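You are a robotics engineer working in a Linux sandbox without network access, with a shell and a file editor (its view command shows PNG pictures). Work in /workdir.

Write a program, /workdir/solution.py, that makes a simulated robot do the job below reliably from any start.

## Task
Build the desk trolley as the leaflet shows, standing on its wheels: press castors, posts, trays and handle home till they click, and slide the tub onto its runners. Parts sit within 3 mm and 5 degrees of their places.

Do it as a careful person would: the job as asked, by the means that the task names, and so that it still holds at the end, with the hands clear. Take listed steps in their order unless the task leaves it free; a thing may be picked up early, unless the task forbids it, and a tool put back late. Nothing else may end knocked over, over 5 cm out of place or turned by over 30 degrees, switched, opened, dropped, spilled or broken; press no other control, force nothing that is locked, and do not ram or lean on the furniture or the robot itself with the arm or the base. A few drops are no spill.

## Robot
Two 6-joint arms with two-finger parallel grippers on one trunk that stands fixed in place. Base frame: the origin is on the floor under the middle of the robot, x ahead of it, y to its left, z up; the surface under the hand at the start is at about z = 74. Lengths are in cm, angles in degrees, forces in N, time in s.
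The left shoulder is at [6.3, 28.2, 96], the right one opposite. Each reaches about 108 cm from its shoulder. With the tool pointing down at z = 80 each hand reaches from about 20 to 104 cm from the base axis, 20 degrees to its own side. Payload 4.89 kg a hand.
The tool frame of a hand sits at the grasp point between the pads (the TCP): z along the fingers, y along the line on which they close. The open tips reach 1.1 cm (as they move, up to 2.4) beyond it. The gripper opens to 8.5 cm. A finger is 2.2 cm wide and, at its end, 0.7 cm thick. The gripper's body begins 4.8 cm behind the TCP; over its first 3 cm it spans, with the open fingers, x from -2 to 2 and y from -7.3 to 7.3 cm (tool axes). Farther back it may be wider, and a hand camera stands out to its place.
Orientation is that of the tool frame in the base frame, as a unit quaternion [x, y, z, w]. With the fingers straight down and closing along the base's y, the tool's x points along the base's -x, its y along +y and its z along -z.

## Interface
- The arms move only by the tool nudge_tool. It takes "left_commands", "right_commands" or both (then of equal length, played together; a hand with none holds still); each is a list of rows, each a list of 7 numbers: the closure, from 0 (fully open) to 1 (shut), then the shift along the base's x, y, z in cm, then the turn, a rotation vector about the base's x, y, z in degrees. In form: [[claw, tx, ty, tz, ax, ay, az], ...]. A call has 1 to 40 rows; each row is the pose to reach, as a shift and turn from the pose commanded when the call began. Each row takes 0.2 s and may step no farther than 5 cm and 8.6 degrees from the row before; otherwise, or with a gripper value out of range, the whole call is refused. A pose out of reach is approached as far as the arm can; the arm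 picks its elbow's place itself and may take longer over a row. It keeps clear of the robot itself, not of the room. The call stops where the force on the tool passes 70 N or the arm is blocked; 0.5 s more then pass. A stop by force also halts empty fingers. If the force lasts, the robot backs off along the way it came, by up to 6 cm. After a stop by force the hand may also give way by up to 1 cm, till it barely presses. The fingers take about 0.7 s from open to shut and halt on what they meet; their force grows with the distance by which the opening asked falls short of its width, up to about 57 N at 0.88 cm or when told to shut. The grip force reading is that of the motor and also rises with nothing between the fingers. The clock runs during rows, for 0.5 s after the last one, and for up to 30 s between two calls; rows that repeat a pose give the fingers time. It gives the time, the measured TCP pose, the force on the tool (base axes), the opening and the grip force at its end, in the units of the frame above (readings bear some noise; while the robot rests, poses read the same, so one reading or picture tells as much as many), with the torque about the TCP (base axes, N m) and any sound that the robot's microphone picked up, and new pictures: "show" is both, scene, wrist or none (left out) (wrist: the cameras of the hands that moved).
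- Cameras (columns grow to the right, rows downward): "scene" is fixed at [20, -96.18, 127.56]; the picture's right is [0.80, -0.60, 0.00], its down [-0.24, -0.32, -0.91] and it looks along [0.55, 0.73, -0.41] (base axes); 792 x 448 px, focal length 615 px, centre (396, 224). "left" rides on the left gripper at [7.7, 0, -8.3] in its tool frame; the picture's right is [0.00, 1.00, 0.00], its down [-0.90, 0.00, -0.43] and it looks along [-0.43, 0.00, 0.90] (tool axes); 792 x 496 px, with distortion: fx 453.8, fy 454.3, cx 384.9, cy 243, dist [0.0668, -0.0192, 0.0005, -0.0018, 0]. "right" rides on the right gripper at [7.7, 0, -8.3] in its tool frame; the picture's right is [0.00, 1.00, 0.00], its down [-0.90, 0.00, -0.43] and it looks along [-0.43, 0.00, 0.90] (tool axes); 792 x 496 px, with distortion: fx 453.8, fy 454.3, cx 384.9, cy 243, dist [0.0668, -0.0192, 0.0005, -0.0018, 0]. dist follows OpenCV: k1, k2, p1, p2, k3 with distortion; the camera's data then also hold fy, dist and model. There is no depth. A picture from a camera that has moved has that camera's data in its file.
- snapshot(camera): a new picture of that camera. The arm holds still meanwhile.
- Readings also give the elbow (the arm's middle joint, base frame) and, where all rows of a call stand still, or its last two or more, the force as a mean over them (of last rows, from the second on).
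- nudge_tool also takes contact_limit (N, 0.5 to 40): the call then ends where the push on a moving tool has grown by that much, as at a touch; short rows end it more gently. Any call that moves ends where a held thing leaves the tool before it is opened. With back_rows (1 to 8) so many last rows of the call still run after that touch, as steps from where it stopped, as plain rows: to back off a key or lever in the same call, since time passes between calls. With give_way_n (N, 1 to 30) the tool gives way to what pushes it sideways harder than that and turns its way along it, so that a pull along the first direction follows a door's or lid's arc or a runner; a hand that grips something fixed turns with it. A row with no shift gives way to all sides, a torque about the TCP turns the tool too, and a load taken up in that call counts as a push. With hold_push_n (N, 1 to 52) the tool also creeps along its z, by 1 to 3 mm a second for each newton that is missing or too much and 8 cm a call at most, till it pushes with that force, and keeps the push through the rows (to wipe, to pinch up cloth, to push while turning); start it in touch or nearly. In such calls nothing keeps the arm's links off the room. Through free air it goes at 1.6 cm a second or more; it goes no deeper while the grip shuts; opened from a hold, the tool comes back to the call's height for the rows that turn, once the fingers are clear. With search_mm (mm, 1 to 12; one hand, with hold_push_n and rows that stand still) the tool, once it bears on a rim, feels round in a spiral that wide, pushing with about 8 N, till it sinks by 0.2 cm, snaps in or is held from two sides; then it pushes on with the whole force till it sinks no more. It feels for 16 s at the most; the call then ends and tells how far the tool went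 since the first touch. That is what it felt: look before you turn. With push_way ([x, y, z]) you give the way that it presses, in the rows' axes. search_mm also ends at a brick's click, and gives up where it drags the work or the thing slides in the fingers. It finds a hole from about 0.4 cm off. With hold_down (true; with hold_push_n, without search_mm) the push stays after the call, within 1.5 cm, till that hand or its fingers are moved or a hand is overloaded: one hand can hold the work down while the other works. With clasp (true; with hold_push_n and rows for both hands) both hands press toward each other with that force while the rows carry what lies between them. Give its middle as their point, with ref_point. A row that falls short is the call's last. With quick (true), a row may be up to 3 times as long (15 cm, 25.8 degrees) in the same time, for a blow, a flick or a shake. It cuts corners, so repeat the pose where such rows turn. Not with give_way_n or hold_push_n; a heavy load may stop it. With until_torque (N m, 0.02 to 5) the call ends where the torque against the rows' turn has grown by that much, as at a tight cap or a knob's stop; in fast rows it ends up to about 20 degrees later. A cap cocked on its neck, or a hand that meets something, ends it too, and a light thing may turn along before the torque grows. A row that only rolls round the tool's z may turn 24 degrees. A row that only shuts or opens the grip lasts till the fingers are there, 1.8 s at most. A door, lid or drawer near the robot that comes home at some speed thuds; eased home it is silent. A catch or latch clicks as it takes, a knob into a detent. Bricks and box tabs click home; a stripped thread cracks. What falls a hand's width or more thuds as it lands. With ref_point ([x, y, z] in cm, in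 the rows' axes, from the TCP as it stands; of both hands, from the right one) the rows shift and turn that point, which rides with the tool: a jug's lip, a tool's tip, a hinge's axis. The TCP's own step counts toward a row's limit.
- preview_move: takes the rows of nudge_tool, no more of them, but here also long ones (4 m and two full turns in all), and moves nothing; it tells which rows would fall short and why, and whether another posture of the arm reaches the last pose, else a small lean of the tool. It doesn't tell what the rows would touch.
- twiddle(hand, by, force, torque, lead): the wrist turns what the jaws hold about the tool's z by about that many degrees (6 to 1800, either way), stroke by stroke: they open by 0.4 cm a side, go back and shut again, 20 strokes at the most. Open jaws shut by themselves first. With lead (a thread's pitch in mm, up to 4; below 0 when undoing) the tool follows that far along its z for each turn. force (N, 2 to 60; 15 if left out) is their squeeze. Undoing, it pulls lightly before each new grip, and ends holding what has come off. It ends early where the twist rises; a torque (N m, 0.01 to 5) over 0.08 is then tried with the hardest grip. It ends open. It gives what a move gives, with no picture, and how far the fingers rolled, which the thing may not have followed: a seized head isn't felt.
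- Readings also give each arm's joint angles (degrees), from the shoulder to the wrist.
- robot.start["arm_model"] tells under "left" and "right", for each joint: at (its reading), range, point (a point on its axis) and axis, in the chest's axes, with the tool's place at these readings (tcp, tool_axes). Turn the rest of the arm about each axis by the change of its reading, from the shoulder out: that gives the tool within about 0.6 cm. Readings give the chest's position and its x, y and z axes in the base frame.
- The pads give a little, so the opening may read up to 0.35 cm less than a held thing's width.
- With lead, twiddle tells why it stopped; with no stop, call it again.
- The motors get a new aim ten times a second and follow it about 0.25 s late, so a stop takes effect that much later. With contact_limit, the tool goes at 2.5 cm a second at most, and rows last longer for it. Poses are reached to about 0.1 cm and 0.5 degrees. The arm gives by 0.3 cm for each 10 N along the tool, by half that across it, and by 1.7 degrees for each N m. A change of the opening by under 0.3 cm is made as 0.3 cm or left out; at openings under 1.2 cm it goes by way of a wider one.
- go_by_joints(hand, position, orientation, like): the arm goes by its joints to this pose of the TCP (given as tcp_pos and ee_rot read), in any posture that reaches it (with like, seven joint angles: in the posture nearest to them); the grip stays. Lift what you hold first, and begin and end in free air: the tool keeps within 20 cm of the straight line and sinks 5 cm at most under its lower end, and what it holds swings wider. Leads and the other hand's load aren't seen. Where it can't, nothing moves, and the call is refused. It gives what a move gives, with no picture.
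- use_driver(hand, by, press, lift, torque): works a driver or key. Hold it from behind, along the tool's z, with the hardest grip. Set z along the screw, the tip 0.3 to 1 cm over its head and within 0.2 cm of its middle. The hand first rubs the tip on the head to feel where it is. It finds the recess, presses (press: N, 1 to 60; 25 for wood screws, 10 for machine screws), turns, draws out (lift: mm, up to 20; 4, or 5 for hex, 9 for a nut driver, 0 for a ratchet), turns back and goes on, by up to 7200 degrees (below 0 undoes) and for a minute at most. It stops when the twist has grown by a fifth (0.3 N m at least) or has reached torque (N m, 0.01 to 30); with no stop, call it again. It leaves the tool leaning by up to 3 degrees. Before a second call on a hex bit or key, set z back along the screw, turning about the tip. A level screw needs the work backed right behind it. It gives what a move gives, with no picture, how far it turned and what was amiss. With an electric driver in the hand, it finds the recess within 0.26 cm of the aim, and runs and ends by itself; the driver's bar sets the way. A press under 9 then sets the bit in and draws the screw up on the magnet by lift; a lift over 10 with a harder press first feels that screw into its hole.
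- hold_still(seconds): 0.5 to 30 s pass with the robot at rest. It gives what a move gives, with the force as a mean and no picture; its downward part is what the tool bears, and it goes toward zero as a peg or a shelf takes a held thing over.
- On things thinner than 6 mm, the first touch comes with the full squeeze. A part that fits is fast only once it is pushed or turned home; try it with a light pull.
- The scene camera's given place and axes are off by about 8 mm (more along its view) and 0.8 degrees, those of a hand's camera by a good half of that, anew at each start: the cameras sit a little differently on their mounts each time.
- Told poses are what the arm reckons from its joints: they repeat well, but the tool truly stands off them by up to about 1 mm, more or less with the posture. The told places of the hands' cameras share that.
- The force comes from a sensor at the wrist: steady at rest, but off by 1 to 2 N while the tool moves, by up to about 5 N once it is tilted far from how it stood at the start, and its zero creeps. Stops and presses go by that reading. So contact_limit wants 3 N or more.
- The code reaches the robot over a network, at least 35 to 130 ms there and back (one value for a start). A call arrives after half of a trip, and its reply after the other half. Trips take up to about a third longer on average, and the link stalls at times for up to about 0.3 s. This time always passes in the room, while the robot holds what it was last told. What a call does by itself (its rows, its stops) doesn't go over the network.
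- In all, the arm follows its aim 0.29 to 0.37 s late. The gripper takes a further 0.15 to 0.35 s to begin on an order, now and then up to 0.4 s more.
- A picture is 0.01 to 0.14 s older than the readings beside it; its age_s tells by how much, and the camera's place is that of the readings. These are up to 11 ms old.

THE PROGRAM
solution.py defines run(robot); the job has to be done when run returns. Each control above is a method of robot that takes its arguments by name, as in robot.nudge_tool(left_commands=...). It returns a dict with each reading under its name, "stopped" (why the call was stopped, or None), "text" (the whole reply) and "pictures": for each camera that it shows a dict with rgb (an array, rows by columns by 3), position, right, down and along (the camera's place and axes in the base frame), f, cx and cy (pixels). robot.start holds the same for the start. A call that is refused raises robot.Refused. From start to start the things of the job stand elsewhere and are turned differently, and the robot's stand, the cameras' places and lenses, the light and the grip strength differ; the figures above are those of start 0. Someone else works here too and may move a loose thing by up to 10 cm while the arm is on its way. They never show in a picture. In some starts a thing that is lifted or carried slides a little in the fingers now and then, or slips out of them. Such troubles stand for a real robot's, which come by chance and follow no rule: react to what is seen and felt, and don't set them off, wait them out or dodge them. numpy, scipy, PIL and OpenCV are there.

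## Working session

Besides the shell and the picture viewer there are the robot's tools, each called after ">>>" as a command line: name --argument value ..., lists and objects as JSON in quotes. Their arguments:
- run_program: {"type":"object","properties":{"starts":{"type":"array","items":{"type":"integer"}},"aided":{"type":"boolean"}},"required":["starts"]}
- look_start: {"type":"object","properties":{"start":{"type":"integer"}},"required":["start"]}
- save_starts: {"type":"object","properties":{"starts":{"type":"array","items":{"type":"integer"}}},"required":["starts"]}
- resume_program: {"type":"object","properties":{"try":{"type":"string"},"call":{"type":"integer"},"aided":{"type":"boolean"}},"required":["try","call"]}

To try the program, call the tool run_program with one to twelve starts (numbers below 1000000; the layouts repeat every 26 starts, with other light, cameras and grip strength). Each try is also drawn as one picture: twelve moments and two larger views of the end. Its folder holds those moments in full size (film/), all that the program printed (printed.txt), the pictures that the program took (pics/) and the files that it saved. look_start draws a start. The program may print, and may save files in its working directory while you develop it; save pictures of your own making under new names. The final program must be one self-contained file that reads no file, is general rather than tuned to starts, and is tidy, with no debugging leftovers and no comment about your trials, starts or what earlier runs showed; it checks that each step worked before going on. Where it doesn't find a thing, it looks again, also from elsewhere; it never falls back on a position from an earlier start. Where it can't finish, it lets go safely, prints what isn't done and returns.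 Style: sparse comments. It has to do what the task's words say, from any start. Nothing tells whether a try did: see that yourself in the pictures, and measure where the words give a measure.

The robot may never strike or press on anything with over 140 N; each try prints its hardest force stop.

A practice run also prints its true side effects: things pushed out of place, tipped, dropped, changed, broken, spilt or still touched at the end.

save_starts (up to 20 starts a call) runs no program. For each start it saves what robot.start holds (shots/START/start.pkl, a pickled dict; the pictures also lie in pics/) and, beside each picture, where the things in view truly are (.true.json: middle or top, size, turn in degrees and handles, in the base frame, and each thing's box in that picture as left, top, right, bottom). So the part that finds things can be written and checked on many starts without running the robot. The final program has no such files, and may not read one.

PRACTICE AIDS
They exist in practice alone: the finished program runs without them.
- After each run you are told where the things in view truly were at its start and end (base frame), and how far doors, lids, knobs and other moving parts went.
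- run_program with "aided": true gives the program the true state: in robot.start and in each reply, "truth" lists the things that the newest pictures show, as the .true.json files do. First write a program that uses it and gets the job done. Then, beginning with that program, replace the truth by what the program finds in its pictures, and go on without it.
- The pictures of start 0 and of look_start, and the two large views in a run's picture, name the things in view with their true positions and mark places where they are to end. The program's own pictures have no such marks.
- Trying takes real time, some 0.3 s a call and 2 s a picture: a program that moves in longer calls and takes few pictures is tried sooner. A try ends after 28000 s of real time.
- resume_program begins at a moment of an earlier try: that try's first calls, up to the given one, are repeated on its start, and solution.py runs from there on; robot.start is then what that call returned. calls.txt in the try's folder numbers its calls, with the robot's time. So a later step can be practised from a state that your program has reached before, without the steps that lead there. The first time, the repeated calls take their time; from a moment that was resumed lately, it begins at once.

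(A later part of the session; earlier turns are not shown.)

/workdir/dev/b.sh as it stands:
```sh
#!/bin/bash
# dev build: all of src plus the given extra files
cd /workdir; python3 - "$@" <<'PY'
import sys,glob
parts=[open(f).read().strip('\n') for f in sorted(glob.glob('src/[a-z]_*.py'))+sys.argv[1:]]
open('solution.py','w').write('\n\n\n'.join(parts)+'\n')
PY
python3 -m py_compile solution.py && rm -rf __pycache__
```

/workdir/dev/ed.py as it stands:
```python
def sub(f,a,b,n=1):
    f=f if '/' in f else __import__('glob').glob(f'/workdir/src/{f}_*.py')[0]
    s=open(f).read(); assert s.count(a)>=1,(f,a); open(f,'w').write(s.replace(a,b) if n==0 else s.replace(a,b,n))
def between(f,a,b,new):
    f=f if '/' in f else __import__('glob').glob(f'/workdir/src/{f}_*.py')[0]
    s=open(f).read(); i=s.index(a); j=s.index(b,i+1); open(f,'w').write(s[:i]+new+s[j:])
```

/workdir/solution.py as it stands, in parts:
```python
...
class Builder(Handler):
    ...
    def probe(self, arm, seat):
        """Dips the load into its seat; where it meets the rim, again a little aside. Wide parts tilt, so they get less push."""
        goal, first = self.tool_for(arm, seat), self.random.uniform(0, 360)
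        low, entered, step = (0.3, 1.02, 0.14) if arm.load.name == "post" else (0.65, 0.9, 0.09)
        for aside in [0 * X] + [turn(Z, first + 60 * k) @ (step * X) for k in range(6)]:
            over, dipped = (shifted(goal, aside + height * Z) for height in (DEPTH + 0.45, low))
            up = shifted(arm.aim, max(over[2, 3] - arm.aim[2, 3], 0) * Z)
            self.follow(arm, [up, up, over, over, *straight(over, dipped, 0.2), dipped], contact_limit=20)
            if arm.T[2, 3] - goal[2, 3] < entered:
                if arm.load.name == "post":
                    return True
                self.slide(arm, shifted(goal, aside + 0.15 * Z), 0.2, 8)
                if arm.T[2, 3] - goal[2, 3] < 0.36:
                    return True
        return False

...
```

```bash
cd /workdir; PYTHONPATH=dev python3 - <<'E'
from ed import *
sub('j','''        low, entered, step = (0.3, 1.02, 0.14) if arm.load.name == "post" else (0.65, 0.9, 0.09)
''','''        steep = goal[2, 2] < -0.7
        low, entered, step = (0.3, 1.02 if steep else 0.88, 0.14) if arm.load.name == "post" else (0.65, 0.9, 0.09)
''')
E
rm -rf tmp/src_069; cp -r src tmp/src_069; dev/b.sh dev/rec.py; tail -60 solution.py | head -70; cat dev/rec.py | wc -l
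```

```text
    setattr(Builder,name,g)
for n in 'mount_castor mount_post mount_tray mount_handle hang_tub push_tub turn_over carry_base move_trolley coax rub drag_to_edge drag make_room clear_away recover put_aside hand_over steady poke set_down fetch persist'.split(): traced(n,before=n not in('fetch','persist'))
traced('take_stock',lambda s,r,*a:[show(t) for t in s.things[2:] if t.name!='holder' and not (t.name=='post' and t.T[2,2]>0.99)]+[len(s.holders),len(s.parts('post'))],False)
traced('steady',lambda s,r,*a:[show(s.trolley),*keep()],False)
traced('inspect',lambda s,r,t:[show(t),*keep()],False)
traced('approach',lambda s,r,arm,t,g,sp:[arm.name,show(t),show(g),'tool',P4(arm.T),*keep()],False)
traced('close',lambda s,r,arm,*a:[arm.width],False)
traced('measure',lambda s,r,arm,*a:[show(arm.load),show(s.trolley),'hold',np.round(arm.hold[:3,3],2),'swing %.1f'%arm.swing if arm.grasp.swings else '',*keep()],False)
traced('lay_in',lambda s,r,*a:[P4(inv(s.trolley.T@r[1])@r[0].T),*keep()],False)
traced('locate_tub',lambda s,r,*a:[P4(inv(s.trolley.T@TUB_HOME)@s.tub.T),show(s.trolley),*keep()],False)
traced('locate_trolley',lambda s,r,*a:[show(s.trolley),*keep()],False)
traced('insert',lambda s,r,arm,*a:[(arm.T[:3,3]-r[:3,3]).round(2),(arm.force-s.unloaded).round(1),'tool',P4(arm.T)],False)
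_follow=Builder.follow
def follow(self,arm,poses,**k):
    r=_follow(self,arm,poses,**k)
    if k.get('contact_limit')==20: log('   dip',(arm.T[:3,3]-poses[-1][:3,3]+(0,0,.3 if arm.load.name=='post' else .65)).round(2),(arm.force-self.unloaded).round(1))
    return r
Builder.follow=follow
_relax=Builder.relax
def relax(self,arm):
    log('   relax',P4(arm.T),(arm.force-getattr(self,'unloaded',0)).round(1),self.snapped); _relax(self,arm)
Builder.relax=relax
_travel=Builder.travel
def travel(self,arm,goal,*a):
    A=arm.aim
    try: _travel(self,arm,goal,*a)
    except Trouble: log('   travel',arm.name,P4(A),'->',P4(goal),self.clearance(arm,[A,goal]).round(2),'other',P4(self.other(arm).T)); STATES['t%d'%CALLS[0]]=dump(self),goal; raise
    if apart(arm.T,goal)[0]>0.3 or apart(arm.T,goal)[1]>1.5: log('   SHORT',arm.name,P4(A),'->',P4(goal),'at',P4(arm.T),'other',P4(self.other(arm).T))
Builder.travel=travel
STATES={}; STEP=[0]; RESUME=None
def dump(s):
    return dict(more=dict(wheel_seats=list(s.wheel_seats),tub_off=s.tub_off,rolled=s.rolled),grasps=[a.grasp and a.grasp.__dict__.copy() for a in s.arms],step=STEP[0],wanted=dict(s.wanted),things=[{k:(dict(v.__dict__) if k=='shape' else v) for k,v in t.__dict__.items() if k!='crate'} for t in s.things],
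                arms=[(a.camera.error,a.camera.cast,a.claw,a.T,a.width) for a in s.arms])
def restore(s,d):
    s.wanted=dict(d['wanted']); s.things=[]
    for t in d['things']:
        sh=Shape(); sh.__dict__.update(t['shape']); sh.tubes=[k if len(k)==6 else (*k,np.zeros(3)) for k in sh.tubes]; th=Thing(t['name'],sh); th.__dict__.update({k:v for k,v in t.items() if k!='shape'}); s.things.append(th)
        if th.name in SHAPES: th.reshape(SHAPES[th.name])
    s.table,s.leaflet,s.trolley=s.things[:3]; s.holders=s.parts('holder'); s.__dict__.update(d.get('more',{})); s.tub=(s.parts('hanging tub') or [None])[0]
    for a,g in zip(s.arms,d.get('grasps',[])): a.grasp=g and Grasp(g['T'],g['width'],g['opening'])
    for a,(e,c,claw,T,w) in zip(s.arms,d['arms']): a.camera.error,a.camera.cast,a.claw,a.T,a.aim,a.width=e,c,claw,T,T,w
_persist=Builder.persist; _calibrate=Builder.calibrate; SKIP=[0]
def persist(self,step,*a):
    if step==self.calibrate: return _persist(self,step)
    STEP[0]+=1
    if STEP[0]<SKIP[0]: return
    STATES[CALLS[0]]=dump(self); log('== step',STEP[0],'wall %.0f'%(time.time()-T0))
    if STEP[0]>MAXSTEP: raise Done
    return _persist(self,step,*a)
def calibrate(self):
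    if not RESUME: return _calibrate(self)
    d=pickle.load(open(f'/workdir/runs/{RESUME[0]}/states.pkl','rb'))[RESUME[1]]; restore(self,d); self.scatter=3.0; self.calibrated=True; SKIP[0]=d['step']; CALLS[0]=RESUME[1]
Builder.persist=persist; Builder.calibrate=calibrate
_run=run
def run(robot):
    if 'left_tcp_pos' not in robot.start: robot.start=robot.hold_still(seconds=0.5)
    try: _run(Spy(robot))
    except Done: pass
    except Exception: log(traceback.format_exc()); print(traceback.format_exc()[-600:])
    finally: log('end'); pickle.dump(PICS,open('pics.pkl','wb')); pickle.dump(STATES,open('states.pkl','wb'))
124
```

>>> run_program --starts '[338,339,340,341,342,343,344,345,346,347,348,349]'

```text
start 338: the program ran to its end; ended at 1504 s after 844 calls; force stops 0; side effects: none; picture: runs/069_start338/film.png
truly, at the start (base frame, cm): desk trolley base middle [81.5, -11.5, 75.3], turned -90.0 degrees; small hanging tub middle [68.2, -46.8, 75.8], turned -91.0 degrees; small castor middle [65.5, -22.8, 74.7], turned -5.0 degrees; small castor middle [68.9, -17.8, 74.7], turned -5.0 degrees; small castor middle [63.6, -16.3, 74.7], turned -46.0 degrees; short post middle [64.3, 33.3, 79.5], turned -92.0 degrees; short post middle [64.1, 28.3, 79.5], turned -92.0 degrees; short post middle [63.9, 23.3, 79.5], turned -92.0 degrees; short post middle [63.7, 18.3, 79.5], turned -92.0 degrees; desk trolley shelf middle [92.6, 27.0, 75.3], turned -26.0 degrees; desk trolley top middle [93.9, -50.8, 75.8], turned 162.0 degrees; small push handle middle [74.6, 7.1, 78.3], turned -94.0 degrees; short post middle [69.7, 33.1, 79.5], turned -92.0 degrees; short post middle [69.5, 28.1, 79.5], turned -92.0 degrees; short post middle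 [69.3, 23.1, 79.5], turned -92.0 degrees; short post middle [69.1, 18.1, 79.5], turned -92.0 degrees
truly, at the end (base frame, cm): desk trolley base middle [79.7, -11.2, 80.4], turned 91.0 degrees; small castor middle [74.2, -20.5, 78.2], turned -135.0 degrees; small castor middle [73.8, -2.1, 78.2], turned 143.0 degrees; short post middle [73.8, -2.1, 95.5], turned -1.0 degrees; short post middle [73.8, -2.1, 85.4], turned -60.0 degrees; short post middle [74.2, -20.5, 85.4], turned 114.0 degrees; desk trolley shelf middle [79.7, -11.2, 90.5], turned -89.0 degrees; desk trolley top middle [79.7, -11.2, 100.1], turned -89.0 degrees; castor block middle [69.5, -32.0, 74.8], turned -90.0 degrees
the fingers missed the castor
The trolley is built.

start 339: the program ran to its end; ended at 1392 s after 796 calls; force stops 0; side effects: none; picture: runs/069_start339/film.png
truly, at the start (base frame, cm): desk trolley base middle [86.5, -11.5, 75.3], turned -90.0 degrees; small hanging tub middle [78.9, -60.9, 75.8], turned 1.0 degrees; small castor middle [74.2, -17.0, 74.7], turned -139.0 degrees; small castor middle [82.9, -43.4, 74.7], turned -149.0 degrees; small castor middle [70.7, -10.1, 74.7], turned 41.0 degrees; short post middle [72.2, 31.8, 79.5], turned -80.0 degrees; short post middle [73.0, 26.9, 79.5], turned -80.0 degrees; short post middle [73.9, 22.0, 79.5], turned -80.0 degrees; short post middle [74.7, 17.1, 79.5], turned -80.0 degrees; desk trolley shelf middle [95.5, 31.6, 75.3], turned -105.0 degrees; desk trolley top middle [97.8, -44.2, 75.8], turned -81.0 degrees; small push handle middle [99.2, -0.2, 75.7], turned 176.0 degrees; short post middle [77.5, 32.8, 79.5], turned -80.0 degrees; short post middle [78.3, 27.8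, 79.5], turned -80.0 degrees; short post middle [79.2, 22.9, 79.5], turned -80.0 degrees; short post middle [80.0, 18.0, 79.5], turned -80.0 degrees
truly, at the end (base frame, cm): desk trolley base middle [84.3, -10.1, 80.4], turned 91.0 degrees; small castor middle [78.4, -1.0, 78.2], turned 134.0 degrees; small castor middle [78.8, -19.4, 78.2], turned -136.0 degrees; short post middle [78.4, -1.0, 95.5], turned -108.0 degrees; short post middle [78.4, -1.0, 85.4], turned 115.0 degrees; short post middle [78.8, -19.4, 85.4], turned 114.0 degrees; desk trolley shelf middle [84.3, -10.1, 90.5], turned -89.0 degrees; desk trolley top middle [84.3, -10.1, 100.1], turned -89.0 degrees; short post middle [89.8, -0.8, 95.5], turned -3.0 degrees; castor block middle [74.5, -32.0, 74.8], turned -90.0 degrees
The trolley is built.

start 340: the program ran to its end; ended at 2030 s after 1109 calls; force stops 0; side effects: none; picture: runs/069_start340/film.png
truly, at the start (base frame, cm): desk trolley base middle [86.5, -21.5, 75.3], turned -90.0 degrees; small hanging tub middle [73.9, -60.9, 75.8], turned 111.0 degrees; small castor middle [85.5, -45.8, 74.7], turned 86.0 degrees; small castor middle [72.9, -15.9, 74.7], turned -122.0 degrees; small castor middle [68.6, -31.7, 74.7], turned 49.0 degrees; short post middle [70.9, 20.6, 79.5], turned -95.0 degrees; short post middle [70.4, 15.6, 79.5], turned -95.0 degrees; short post middle [70.0, 10.7, 79.5], turned -95.0 degrees; short post middle [69.5, 5.7, 79.5], turned -95.0 degrees; desk trolley shelf middle [93.0, 21.5, 75.3], turned -101.0 degrees; desk trolley top middle [95.1, -52.9, 75.8], turned 90.0 degrees; small push handle middle [79.9, -4.2, 76.0], turned 110.0 degrees; short post middle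 [76.2, 20.1, 79.5], turned -95.0 degrees; short post middle [75.8, 15.2, 79.5], turned -95.0 degrees; short post middle [75.4, 10.2, 79.5], turned -95.0 degrees; short post middle [74.9, 5.2, 79.5], turned -95.0 degrees
truly, at the end (base frame, cm): desk trolley base middle [84.3, -22.5, 80.4], turned 91.0 degrees; small hanging tub middle [84.3, -22.5, 97.0], turned 91.0 degrees; small castor middle [78.7, -31.7, 78.2], turned -127.0 degrees; small castor middle [78.5, -13.3, 78.2], turned 141.0 degrees; short post middle [78.5, -13.3, 95.5], turned 26.0 degrees; short post middle [78.7, -31.7, 95.5], turned -68.0 degrees; short post middle [78.5, -13.3, 85.4], turned 116.0 degrees; short post middle [78.7, -31.7, 85.4], turned -126.0 degrees; desk trolley shelf middle [84.3, -22.5, 90.5], turned -89.0 degrees; desk trolley top middle [84.3, -22.5, 100.1], turned 91.0 degrees; small push handle middle [84.2, -12.0, 104.4], turned 91.0 degrees; short post middle [89.8, -13.2, 95.5], turned -64.0 degrees; short post middle [90.1, -31.6, 95.5], turned 74.0 degrees; short post middle [89.8, -13.2, 85.4], turned -108.0 degrees; short post middle [90.1, -31.6, 85.4], turned 145.0 degrees; castor block middle [74.5, -42.0, 74.8], turned -90.0 degrees
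truly, parts that move: small castor hood turns from 0 (shut) to 360 (open) degrees: -97.6 at the start, -153.3 to 111.4 on the way, 9.5 at the end
there is no room for the fingers at the castor
there is no room for the fingers at the castor
the top slipped out of the fingers
the top slipped out of the fingers
there is no free way for the arm
there is no room to pass the handle on
The trolley is built.

start 341: the program ran to its end; ended at 2116 s after 1202 calls; force stops 6, the hardest at 95 N; side effects: none; picture: runs/069_start341/film.png
truly, at the start (base frame, cm): desk trolley base middle [81.5, -6.5, 75.3], turned -90.0 degrees; small hanging tub middle [69.8, -50.0, 75.8], turned 84.0 degrees; small castor middle [63.5, -6.1, 74.7], turned 136.0 degrees; small castor middle [69.2, -17.7, 74.7], turned -13.0 degrees; small castor middle [94.4, -25.0, 74.7], turned -105.0 degrees; short post middle [66.6, 38.8, 79.5], turned -96.0 degrees; short post middle [66.1, 33.8, 79.5], turned -96.0 degrees; short post middle [65.5, 28.9, 79.5], turned -96.0 degrees; short post middle [64.9, 23.9, 79.5], turned -96.0 degrees; desk trolley shelf middle [91.0, 33.7, 75.3], turned -139.0 degrees; desk trolley top middle [92.1, -41.1, 75.8], turned -17.0 degrees; small push handle middle [95.2, 1.0, 75.7], turned 163.0 degrees; short post middle [72.0, 38.2, 79.5], turned -96.0 degrees; short post middle [71.4, 33.2, 79.5], turned -96.0 degrees; short post middle [70.9, 28.3, 79.5], turned -96.0 degrees; short post middle [70.3, 23.3, 79.5], turned -96.0 degrees
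truly, at the end (base frame, cm): desk trolley base middle [93.2, -18.4, 80.4], turned 120.0 degrees; small hanging tub middle [69.8, -50.0, 75.8], turned 84.0 degrees; small castor middle [93.5, -7.6, 78.2], turned 69.0 degrees; small castor middle [83.7, -13.3, 78.2], turned 178.0 degrees; small castor middle [92.9, -29.2, 78.2], turned -84.0 degrees; short post middle [66.6, 38.8, 79.5], turned -96.0 degrees; short post middle [102.8, -23.4, 95.6], turned -42.0 degrees; short post middle [83.7, -13.3, 85.4], turned -3.0 degrees; short post middle [92.9, -29.2, 85.4], turned -170.0 degrees; desk trolley shelf middle [93.2, -18.4, 90.5], turned 120.0 degrees; desk trolley top middle [93.7, -49.6, 75.8], turned -17.0 degrees; small push handle middle [99.6, 15.5, 75.7], turned 177.0 degrees; short post middle [71.9, 38.2, 79.5], turned -96.0 degrees; short post middle [99.4, -22.0, 94.5], turned 177.0 degrees; short post middle [93.5, -7.6, 85.4], turned 101.0 degrees; short post middle [102.8, -23.4, 85.4], turned 55.0 degrees
truly, parts that move: small castor wheel turns from 0 (shut) to 360 (open) degrees: 42.8 at the start, -0.2 to 132.9 on the way, 90.7 at the end; small castor hood turns from 0 (shut) to 360 (open) degrees: 17.2 at the start, -208.3 to 152 on the way, -204.8 at the end
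the castor doesn't go into its place
the castor is not where it was
the castor or the trolley is not where it was
the castor didn't click home
the castor didn't click home
the castor slipped out of the fingers
the post is not where it was
the post or the trolley is not where it was
the arm met something on its way
the arm met something on its way
the arm met something on its way
the arm met something on its way
the arm met something on its way
Not done: 4 x post, 1 x top, 1 x handle, 1 x tub

start 342: the program ran to its end; ended at 1447 s after 758 calls; force stops 0; side effects: none; picture: runs/069_start342/film.png
truly, at the start (base frame, cm): desk trolley base middle [76.5, -1.5, 75.3], turned -90.0 degrees; small hanging tub middle [69.4, -39.2, 75.8], turned 93.0 degrees; small castor middle [58.8, 4.9, 74.7], turned -106.0 degrees; small castor middle [76.0, -18.6, 74.7], turned 54.0 degrees; small castor middle [91.6, -7.5, 74.7], turned 40.0 degrees; small castor middle [58.3, -4.7, 74.7], turned 152.0 degrees; short post middle [59.6, 39.0, 79.5], turned -87.0 degrees; short post middle [59.8, 34.0, 79.5], turned -87.0 degrees; short post middle [60.1, 29.0, 79.5], turned -87.0 degrees; short post middle [60.3, 24.0, 79.5], turned -87.0 degrees; desk trolley shelf middle [84.4, 31.8, 75.3], turned 38.0 degrees; desk trolley top middle [86.9, -33.7, 75.8], turned -92.0 degrees; small push handle middle [66.5, 13.5, 78.3], turned -90.0 degrees; short post middle [65.0, 39.2, 79.5], turned -87.0 degrees; short post middle [65.2, 34.2, 79.5], turned -87.0 degrees; short post middle [65.5, 29.2, 79.5], turned -87.0 degrees
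truly, at the end (base frame, cm): desk trolley base middle [74.2, -0.8, 80.4], turned 91.0 degrees; small hanging tub middle [74.1, -0.7, 97.0], turned -89.0 degrees; small castor middle [80.0, -10.0, 78.2], turned -32.0 degrees; small castor middle [68.6, -10.1, 78.2], turned -134.0 degrees; short post middle [68.4, 8.3, 95.5], turned 92.0 degrees; short post middle [68.6, -10.1, 95.5], turned 3.0 degrees; short post middle [68.4, 8.3, 85.4], turned 109.0 degrees; short post middle [68.6, -10.1, 85.4], turned 108.0 degrees; desk trolley shelf middle [74.2, -0.8, 90.5], turned 90.0 degrees; desk trolley top middle [74.2, -0.8, 100.1], turned -89.0 degrees; short post middle [79.8, 8.4, 85.4], turned 109.0 degrees; short post middle [80.0, -10.0, 85.4], turned 123.0 degrees; post block middle [62.6, 31.6, 74.9], turned -87.0 degrees; castor block middle [64.5, -22.0, 74.8], turned -90.0 degrees
The trolley is built.

start 343: the program ran to its end; ended at 1492 s after 799 calls; force stops 0; side effects: none; picture: runs/069_start343/film.png
truly, at the start (base frame, cm): 
truly, at the end (base frame, cm): desk trolley base middle [79.1, -6.2, 80.4], turned 93.0 degrees; small hanging tub middle [79.0, -6.1, 97.0], turned 93.0 degrees; small castor middle [72.9, 2.7, 78.2], turned 141.0 degrees; small castor middle [73.8, -15.7, 78.2], turned -137.0 degrees; short post middle [72.9, 2.7, 95.5], turned 17.0 degrees; short post middle [85.2, -15.1, 95.5], turned -69.0 degrees; short post middle [72.9, 2.7, 85.4], turned -129.0 degrees; short post middle [73.8, -15.7, 85.4], turned 21.0 degrees; desk trolley shelf middle [79.1, -6.2, 90.5], turned 93.0 degrees; desk trolley top middle [79.1, -6.2, 100.1], turned -87.0 degrees; small push handle middle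 [79.5, -16.6, 104.4], turned -87.0 degrees; short post middle [84.3, 3.3, 85.4], turned -84.0 degrees; post block middle [69.9, 28.4, 74.9], turned -87.0 degrees; castor block middle [69.5, -27.0, 74.8], turned -90.0 degrees
The trolley is built.

start 344: the program ran to its end; ended at 1533 s after 845 calls; force stops 0; side effects: none; picture: runs/069_start344/film.png
truly, at the start (base frame, cm): desk trolley base middle [86.5, -6.5, 75.3], turned -90.0 degrees; small hanging tub middle [80.6, -48.2, 75.8], turned -99.0 degrees; small castor middle [88.3, -32.4, 74.7], turned 53.0 degrees; small castor middle [67.8, 2.0, 74.7], turned -177.0 degrees; small castor middle [70.3, -39.5, 74.7], turned -81.0 degrees; short post middle [71.2, 33.1, 79.5], turned -85.0 degrees; short post middle [71.6, 28.1, 79.5], turned -85.0 degrees; short post middle [72.0, 23.1, 79.5], turned -85.0 degrees; short post middle [72.4, 18.1, 79.5], turned -85.0 degrees; desk trolley shelf middle [96.4, 29.3, 75.3], turned -27.0 degrees; desk trolley top middle [101.1, -42.4, 75.8], turned -68.0 degrees; small push handle middle [67.0, -8.3, 75.7], turned 176.0 degrees; short post middle [76.6, 33.5, 79.5], turned -85.0 degrees; short post middle [77.0, 28.5, 79.5], turned -85.0 degrees; short post middle [77.4, 23.6, 79.5], turned -85.0 degrees; short post middle [77.8, 18.6, 79.5], turned -85.0 degrees
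truly, at the end (base frame, cm): desk trolley base middle [84.2, -7.8, 80.4], turned 90.0 degrees; small hanging tub middle [84.1, -7.7, 97.0], turned 90.0 degrees; small castor middle [78.5, -17.1, 78.2], turned -131.0 degrees; small castor middle [78.4, 1.3, 78.2], turned 139.0 degrees; short post middle [78.4, 1.3, 95.5], turned 52.0 degrees; short post middle [89.9, -17.0, 95.5], turned -85.0 degrees; short post middle [78.4, 1.3, 85.4], turned 48.0 degrees; short post middle [78.5, -17.1, 85.4], turned -56.0 degrees; desk trolley shelf middle [84.2, -7.8, 90.5], turned -90.0 degrees; desk trolley top middle [84.2, -7.8, 100.1], turned -90.0 degrees; small push handle middle [84.2, -18.2, 104.4], turned -90.0 degrees; short post middle [89.8, 1.4, 95.5], turned -131.0 degrees; short post middle [78.5, -17.1, 95.5], turned -72.0 degrees; short post middle [89.8, 1.4, 85.4], turned 156.0 degrees; short post middle [89.9, -17.0, 85.4], turned -10.0 degrees; castor block middle [74.5, -27.0, 74.8], turned -90.0 degrees
truly, parts that move: small castor wheel turns from 0 (shut) to 360 (open) degrees: -0.4 at the start, -0.4 to -0.2 on the way, -0.2 at the end; small castor hood turns from 0 (shut) to 360 (open) degrees: 6 at the start, -149.9 to 109 on the way, 10.8 at the end
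The trolley is built.

start 345: the program ran to its end; ended at 1423 s after 785 calls; force stops 0; side effects: none; picture: runs/069_start345/film.png
truly, at the start (base frame, cm): desk trolley base middle [81.5, -6.5, 75.3], turned -90.0 degrees; small hanging tub middle [70.2, -48.2, 75.8], turned 65.0 degrees; small castor middle [66.2, -1.3, 74.7], turned -55.0 degrees; small castor middle [68.6, 4.2, 74.6], turned 99.0 degrees; small castor middle [78.3, -23.9, 74.7], turned 96.0 degrees; small castor middle [92.6, -6.7, 75.3], turned -164.0 degrees; short post middle [63.7, 35.4, 79.5], turned -85.0 degrees; short post middle [64.2, 30.5, 79.5], turned -85.0 degrees; short post middle [64.6, 25.5, 79.5], turned -85.0 degrees; short post middle [65.1, 20.5, 79.5], turned -85.0 degrees; desk trolley shelf middle [99.2, 21.8, 75.3], turned -5.0 degrees; desk trolley top middle [89.0, -39.6, 75.8], turned -86.0 degrees; small push handle middle [82.2, 14.8, 75.9], turned -168.0 degrees; short post middle [69.1, 35.9, 79.5], turned -85.0 degrees; short post middle [69.6, 30.9, 79.5], turned -85.0 degrees; short post middle [70.0, 26.0, 79.5], turned -85.0 degrees
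truly, at the end (base frame, cm): desk trolley base middle [78.9, -5.5, 80.4], turned 91.0 degrees; small hanging tub middle [78.8, -5.5, 97.0], turned 92.0 degrees; small castor middle [73.0, 3.5, 78.2], turned 131.0 degrees; small castor middle [73.5, -14.9, 78.2], turned -137.0 degrees; short post middle [73.0, 3.5, 95.5], turned 96.0 degrees; short post middle [73.5, -14.9, 95.5], turned 156.0 degrees; short post middle [73.0, 3.5, 85.4], turned -23.0 degrees; short post middle [73.5, -14.9, 85.4], turned 154.0 degrees; desk trolley shelf middle [78.9, -5.5, 90.5], turned 92.0 degrees; desk trolley top middle [78.9, -5.5, 100.1], turned -89.0 degrees; small push handle middle [79.2, -15.9, 104.4], turned -89.0 degrees; short post middle [84.9, -14.6, 95.5], turned 171.0 degrees; short post middle [84.4, 3.8, 85.4], turned 112.0 degrees; short post middle [84.8, -14.6, 85.4], turned -143.0 degrees; post block middle [67.2, 28.3, 74.9], turned -86.0 degrees; castor block middle [69.5, -27.0, 74.8], turned -90.0 degrees
truly, parts that move: small castor wheel turns from 0 (shut) to 360 (open) degrees: -4.7 at the start, -4.7 to -0.2 on the way, -0.2 at the end; small castor hood turns from 0 (shut) to 360 (open) degrees: -98.3 at the start, -119.3 to 92.6 on the way, -2 at the end
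The trolley is built.

start 346: the program ran to its end; ended at 1429 s after 803 calls; force stops 0; side effects: none; picture: runs/069_start346/film.png
truly, at the start (base frame, cm): desk trolley base middle [86.5, -21.5, 75.3], turned -90.0 degrees; small hanging tub middle [77.9, -65.5, 75.8], turned 176.0 degrees; small castor middle [89.5, -37.1, 74.7], turned -84.0 degrees; small castor middle [67.9, -28.6, 74.7], turned -6.0 degrees; small castor middle [83.3, -34.7, 74.7], turned 160.0 degrees; small castor middle [76.2, -55.3, 74.7], turned -146.0 degrees; short post middle [70.1, 17.5, 79.5], turned -92.0 degrees; short post middle [69.9, 12.5, 79.5], turned -92.0 degrees; short post middle [69.8, 7.5, 79.5], turned -92.0 degrees; short post middle [69.6, 2.5, 79.5], turned -92.0 degrees; desk trolley shelf middle [97.9, 17.9, 75.3], turned 7.0 degrees; desk trolley top middle [101.7, -54.3, 75.8], turned -14.0 degrees; small push handle middle [78.1, -6.0, 78.3], turned -89.0 degrees; short post middle [75.5, 17.3, 79.5], turned -92.0 degrees; short post middle [75.3, 12.3, 79.5], turned -92.0 degrees; short post middle [75.1, 7.3, 79.5], turned -92.0 degrees
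truly, at the end (base frame, cm): desk trolley base middle [83.7, -21.5, 80.4], turned 91.0 degrees; small hanging tub middle [83.7, -21.5, 97.0], turned -90.0 degrees; small castor middle [77.9, -12.4, 78.2], turned 133.0 degrees; small castor middle [78.0, -30.8, 78.2], turned -134.0 degrees; short post middle [77.9, -12.4, 95.5], turned -3.0 degrees; short post middle [78.0, -30.8, 95.5], turned -16.0 degrees; short post middle [77.9, -12.4, 85.4], turned -137.0 degrees; short post middle [78.0, -30.8, 85.4], turned -18.0 degrees; desk trolley shelf middle [83.7, -21.5, 90.5], turned -90.0 degrees; desk trolley top middle [83.7, -21.5, 100.1], turned -90.0 degrees; small push handle middle [83.7, -31.9, 104.4], turned -90.0 degrees; short post middle [89.3, -12.3, 95.5], turned 119.0 degrees; short post middle [89.4, -30.7, 95.5], turned 72.0 degrees; short post middle [89.3, -12.3, 85.4], turned -1.0 degrees; short post middle [89.4, -30.7, 85.4], turned 15.0 degrees; castor block middle [74.5, -42.0, 74.8], turned -90.0 degrees
truly, parts that move: small castor hood turns from 0 (shut) to 360 (open) degrees: -103 at the start, -133.4 to 113.9 on the way, -8.2 at the end
The trolley is built.

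start 347: the program ran to its end; ended at 1726 s after 906 calls; force stops 0; side effects: none; picture: runs/069_start347/film.png
truly, at the start (base frame, cm): desk trolley base middle [76.5, -6.5, 75.3], turned -90.0 degrees; small hanging tub middle [65.5, -45.9, 75.8], turned -122.0 degrees; small castor middle [86.1, -22.1, 75.3], turned -124.0 degrees; small castor middle [56.9, -26.7, 74.7], turned 112.0 degrees; small castor middle [65.1, -8.3, 74.7], turned 83.0 degrees; short post middle [60.0, 34.6, 79.5], turned -83.0 degrees; short post middle [60.7, 29.7, 79.5], turned -83.0 degrees; short post middle [61.3, 24.7, 79.5], turned -83.0 degrees; short post middle [62.0, 19.8, 79.5], turned -83.0 degrees; desk trolley shelf middle [82.9, 29.5, 75.3], turned 108.0 degrees; desk trolley top middle [85.5, -36.8, 75.8], turned -106.0 degrees; small push handle middle [61.8, 6.2, 76.0], turned 18.0 degrees; short post middle [65.4, 35.3, 79.5], turned -83.0 degrees; short post middle [66.0, 30.4, 79.5], turned -83.0 degrees; short post middle [66.7, 25.4, 79.5], turned -83.0 degrees; short post middle [67.3, 20.5, 79.5], turned -83.0 degrees
truly, at the end (base frame, cm): desk trolley base middle [74.3, -6.4, 80.4], turned 90.0 degrees; small hanging tub middle [74.3, -6.4, 97.0], turned -90.0 degrees; small castor middle [68.7, -15.6, 78.2], turned -177.0 degrees; small castor middle [80.1, -15.5, 78.2], turned -36.0 degrees; short post middle [68.6, 2.8, 95.5], turned 82.0 degrees; short post middle [68.6, 2.8, 85.4], turned -173.0 degrees; short post middle [68.7, -15.6, 85.4], turned -111.0 degrees; desk trolley shelf middle [74.3, -6.4, 90.5], turned -90.0 degrees; desk trolley top middle [74.3, -6.4, 100.1], turned -90.0 degrees; short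 post middle [80.1, -15.5, 85.4], turned 36.0 degrees; post block middle [63.7, 27.6, 74.9], turned -83.0 degrees; castor block middle [64.5, -27.0, 74.8], turned -90.0 degrees
the handle slipped out of the fingers
the fingers missed the tub
The trolley is built.

start 348: the program ran to its end; ended at 1432 s after 768 calls; force stops 0; side effects: none; picture: runs/069_start348/film.png
truly, at the start (base frame, cm): desk trolley base middle [86.5, -6.5, 75.3], turned -90.0 degrees; small hanging tub middle [81.7, -48.5, 75.8], turned -90.0 degrees; small castor middle [99.3, -28.8, 74.7], turned 152.0 degrees; small castor middle [87.4, -25.9, 74.7], turned -66.0 degrees; small castor middle [69.5, -3.3, 74.7], turned -34.0 degrees; small castor middle [90.9, -21.0, 74.6], turned 65.0 degrees; short post middle [71.1, 39.0, 79.5], turned -98.0 degrees; short post middle [70.3, 34.0, 79.5], turned -98.0 degrees; short post middle [69.6, 29.1, 79.5], turned -98.0 degrees; short post middle [68.9, 24.1, 79.5], turned -98.0 degrees; desk trolley shelf middle [101.3, 36.0, 75.3], turned -42.0 degrees; desk trolley top middle [107.9, -40.6, 75.8], turned -175.0 degrees; small push handle middle [87.7, 10.2, 78.3], turned -106.0 degrees; short post middle [76.4, 38.2, 79.5], turned -98.0 degrees; short post middle [75.7, 33.2, 79.5], turned -98.0 degrees; short post middle [75.0, 28.3, 79.5], turned -98.0 degrees
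truly, at the end (base frame, cm): desk trolley base middle [83.6, -7.9, 80.4], turned 90.0 degrees; small hanging tub middle [83.5, -7.8, 97.0], turned 90.0 degrees; small castor middle [77.9, 1.3, 78.2], turned 134.0 degrees; small castor middle [77.9, -17.1, 78.2], turned -31.0 degrees; short post middle [77.9, 1.4, 95.5], turned -97.0 degrees; short post middle [89.2, -17.1, 95.5], turned 171.0 degrees; short post middle [77.9, 1.3, 85.4], turned -65.0 degrees; short post middle [77.9, -17.1, 85.4], turned -68.0 degrees; desk trolley shelf middle [83.6, -7.9, 90.5], turned -90.0 degrees; desk trolley top middle [83.6, -7.9, 100.1], turned -90.0 degrees; small push handle middle [83.5, -18.3, 104.4], turned -90.0 degrees; short post middle [77.8, -17.0, 95.5], turned -41.0 degrees; short post middle [89.3, -17.1, 85.4], turned 172.0 degrees; post block middle [72.6, 31.2, 74.9], turned -98.0 degrees
The trolley is built.

start 349: the program ran to its end; ended at 1554 s after 853 calls; force stops 0; side effects: none; picture: runs/069_start349/film.png
truly, at the start (base frame, cm): desk trolley base middle [86.5, -6.5, 75.3], turned -90.0 degrees; small hanging tub middle [81.3, -46.9, 75.8], turned -81.0 degrees; small castor middle [73.0, -16.8, 74.7], turned 162.0 degrees; small castor middle [75.6, -6.2, 74.7], turned -92.0 degrees; small castor middle [76.4, -2.2, 74.7], turned -150.0 degrees; short post middle [73.6, 38.6, 79.5], turned -89.0 degrees; short post middle [73.8, 33.6, 79.5], turned -89.0 degrees; short post middle [73.9, 28.6, 79.5], turned -89.0 degrees; short post middle [74.0, 23.6, 79.5], turned -89.0 degrees; desk trolley shelf middle [97.1, 28.4, 75.3], turned -102.0 degrees; desk trolley top middle [105.2, -42.0, 75.8], turned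 -150.0 degrees; small push handle middle [67.7, 5.1, 75.4], turned -130.0 degrees; short post middle [79.0, 38.7, 79.5], turned -89.0 degrees; short post middle [79.2, 33.7, 79.5], turned -89.0 degrees; short post middle [79.3, 28.7, 79.5], turned -89.0 degrees; short post middle [79.4, 23.7, 79.5], turned -89.0 degrees
truly, at the end (base frame, cm): desk trolley base middle [83.7, -6.7, 80.4], turned 92.0 degrees; small hanging tub middle [83.5, -6.6, 97.0], turned 92.0 degrees; small castor middle [77.7, 2.3, 78.2], turned 136.0 degrees; small castor middle [78.3, -16.1, 78.2], turned -134.0 degrees; short post middle [77.7, 2.3, 95.5], turned 50.0 degrees; short post middle [77.7, 2.3, 85.4], turned -11.0 degrees; short post middle [89.7, -15.7, 85.4], turned -149.0 degrees; desk trolley shelf middle [83.7, -6.7, 90.5], turned -88.0 degrees; desk trolley top middle [83.7, -6.7, 100.1], turned -88.0 degrees; small push handle middle [84.1, -17.1, 104.4], turned -88.0 degrees; short post middle [89.1, 2.7, 95.5], turned -8.0 degrees; short post middle [78.3, -16.1, 95.5], turned -39.0 degrees; short post middle [89.1, 2.7, 85.4], turned 169.0 degrees; short post middle [78.3, -16.1, 85.4], turned -28.0 degrees; post block middle [76.5, 31.1, 74.9], turned -89.0 degrees
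truly, parts that move: small castor hood turns from 0 (shut) to 360 (open) degrees: 0 at the start, -103.2 to 111.2 on the way, -1.5 at the end; small castor wheel turns from 0 (shut) to 360 (open) degrees: -1 at the start, -1 to 86.9 on the way, 70.7 at the end; small castor hood turns from 0 (shut) to 360 (open) degrees: 105.2 at the start, 105.2 to 105.2 on the way, 105.2 at the end; small castor hood turns from 0 (shut) to 360 (open) degrees: 8.6 at the start, 8.6 to 8.6 on the way, 8.6 at the end; small castor hood turns from 0 (shut) to 360 (open) degrees: 107.4 at the start, 107.4 to 109.6 on the way, 109.6 at the end; small castor hood turns from 0 (shut) to 360 (open) degrees: 3.8 at the start, -6 to 3.8 on the way, -2.3 at the end; small castor hood turns from 0 (shut) to 360 (open) degrees: 2.8 at the start, 2.8 to 2.8 on the way, 2.8 at the end; small castor hood turns from 0 (shut) to 360 (open) degrees: 111 at the start, 110.7 to 111 on the way, 110.7 at the end
the fingers missed the castor
The trolley is built.
```

```bash
cd /workdir/runs/069_start341; grep -nE '== step|!!|travel|SHORT|TEXT|thud' log.txt | cut -c1-260 | head -90
```

```text
2:[55 p26 40s] == step 1 wall 282
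19:[162 p46 58s] !! insert the castor doesn't go into its place pics [44, 45] scores [0.64, 0.6]
28:[215 p65 82s] !! approach the castor is not where it was pics [64] scores [0.45]
39:[292 p87 104s] !! measure the castor or the trolley is not where it was pics [85, 86] scores [0.62, 0.04]
62:[417 p116 140s] !! mount_castor the castor didn't click home pics [114, 115] scores [0.59, 0.67]
87:[533 p145 173s] !! mount_castor the castor didn't click home pics [143, 144] scores [0.64, 0.68]
110:[630 p170 202s] == step 2 wall 1451
120:[670 p176 208s] == step 3 wall 1520
128:[690 p180 218s] !! set_down the castor slipped out of the fingers pics [179] scores [0.8]
139:[759 p198 233s] == step 4 wall 1676
160:[823 p210 248s] == step 5 wall 1788
191:[902 p220 254s] == step 6 wall 1927
201:[930 p223 255s] == step 7 wall 1975
211:[957 p226 257s] == step 8 wall 2019
221:[985 p229 258s] == step 9 wall 2066
231:[1014 p232 260s] == step 10 wall 2115
245:[1063 p239 264s] == step 11 wall 2197
257:[1104 p245 267s] !! approach the base is not where it was pics [244] scores [0.21]
258:[1109 p246 267s] !! approach the post is not where it was pics [245] scores [0.06]
260:[1142 p261 281s] !! inspect the post is not where it was pics [259, 258, 260] scores [0.03]
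266:[1160 p264 283s] !! measure the post or the trolley is not where it was pics [262, 263] scores [0.6, 0.36]
271:[1168 p267 285s]    travel right (89.18 -13.19 102.49 y122.6 t150.1) -> (98.42 -22.38 86.04 y164.6 t150.2) [1.92 1.95] other (60.63 0.26 102.66 y161.9 t150.6)
272:[1168 p267 285s] !! set_down the arm met something on its way pics [264, 266, 265] scores [0.24]
277:[1175 p270 287s]    travel right (98.87 -22.40 93.51 y164.0 t146.2) -> (98.42 -22.38 86.04 y164.6 t150.2) [3.   1.95] other (66.83 -9.38 107.42 y-167.7 t165.3)
278:[1175 p270 287s] !! set_down the arm met something on its way pics [269, 268, 267] scores [0.12]
283:[1182 p273 289s]    travel right (99.03 -22.39 93.27 y164.0 t145.5) -> (98.42 -22.38 86.04 y164.6 t150.2) [3.   1.95] other (81.99 15.06 102.75 y87.0 t150.3)
284:[1182 p273 289s] !! set_down the arm met something on its way pics [270, 272, 271] scores [0.12]
289:[1189 p276 290s]    travel right (98.68 -22.25 92.23 y164.5 t146.0) -> (98.42 -22.38 86.04 y164.6 t150.2) [3.   1.95] other (59.60 -5.25 102.68 y177.1 t150.5)
290:[1189 p276 290s] !! set_down the arm met something on its way pics [273, 274, 275] scores [0.16]
295:[1196 p279 292s]    travel right (99.21 -22.50 92.26 y164.0 t145.4) -> (98.42 -22.38 86.04 y164.6 t150.2) [3.   1.95] other (82.00 15.05 102.69 y86.7 t150.2)
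296:[1196 p279 292s] !! set_down the arm met something on its way pics [278, 277, 276] scores [0.15]
297:[1196 p279 292s] !! persist giving up pics [278, 277, 276] scores [0.15]
301:[1197 p279 293s]    travel right (99.04 -22.44 92.28 y163.5 t145.5) -> (98.42 -22.38 86.04 y164.6 t150.2) [3.   1.95] other (82.00 15.04 102.71 y86.7 t150.2)
302:[1197 p279 293s] !! set_down the arm met something on its way pics [278, 277, 276] scores [0.15]
```

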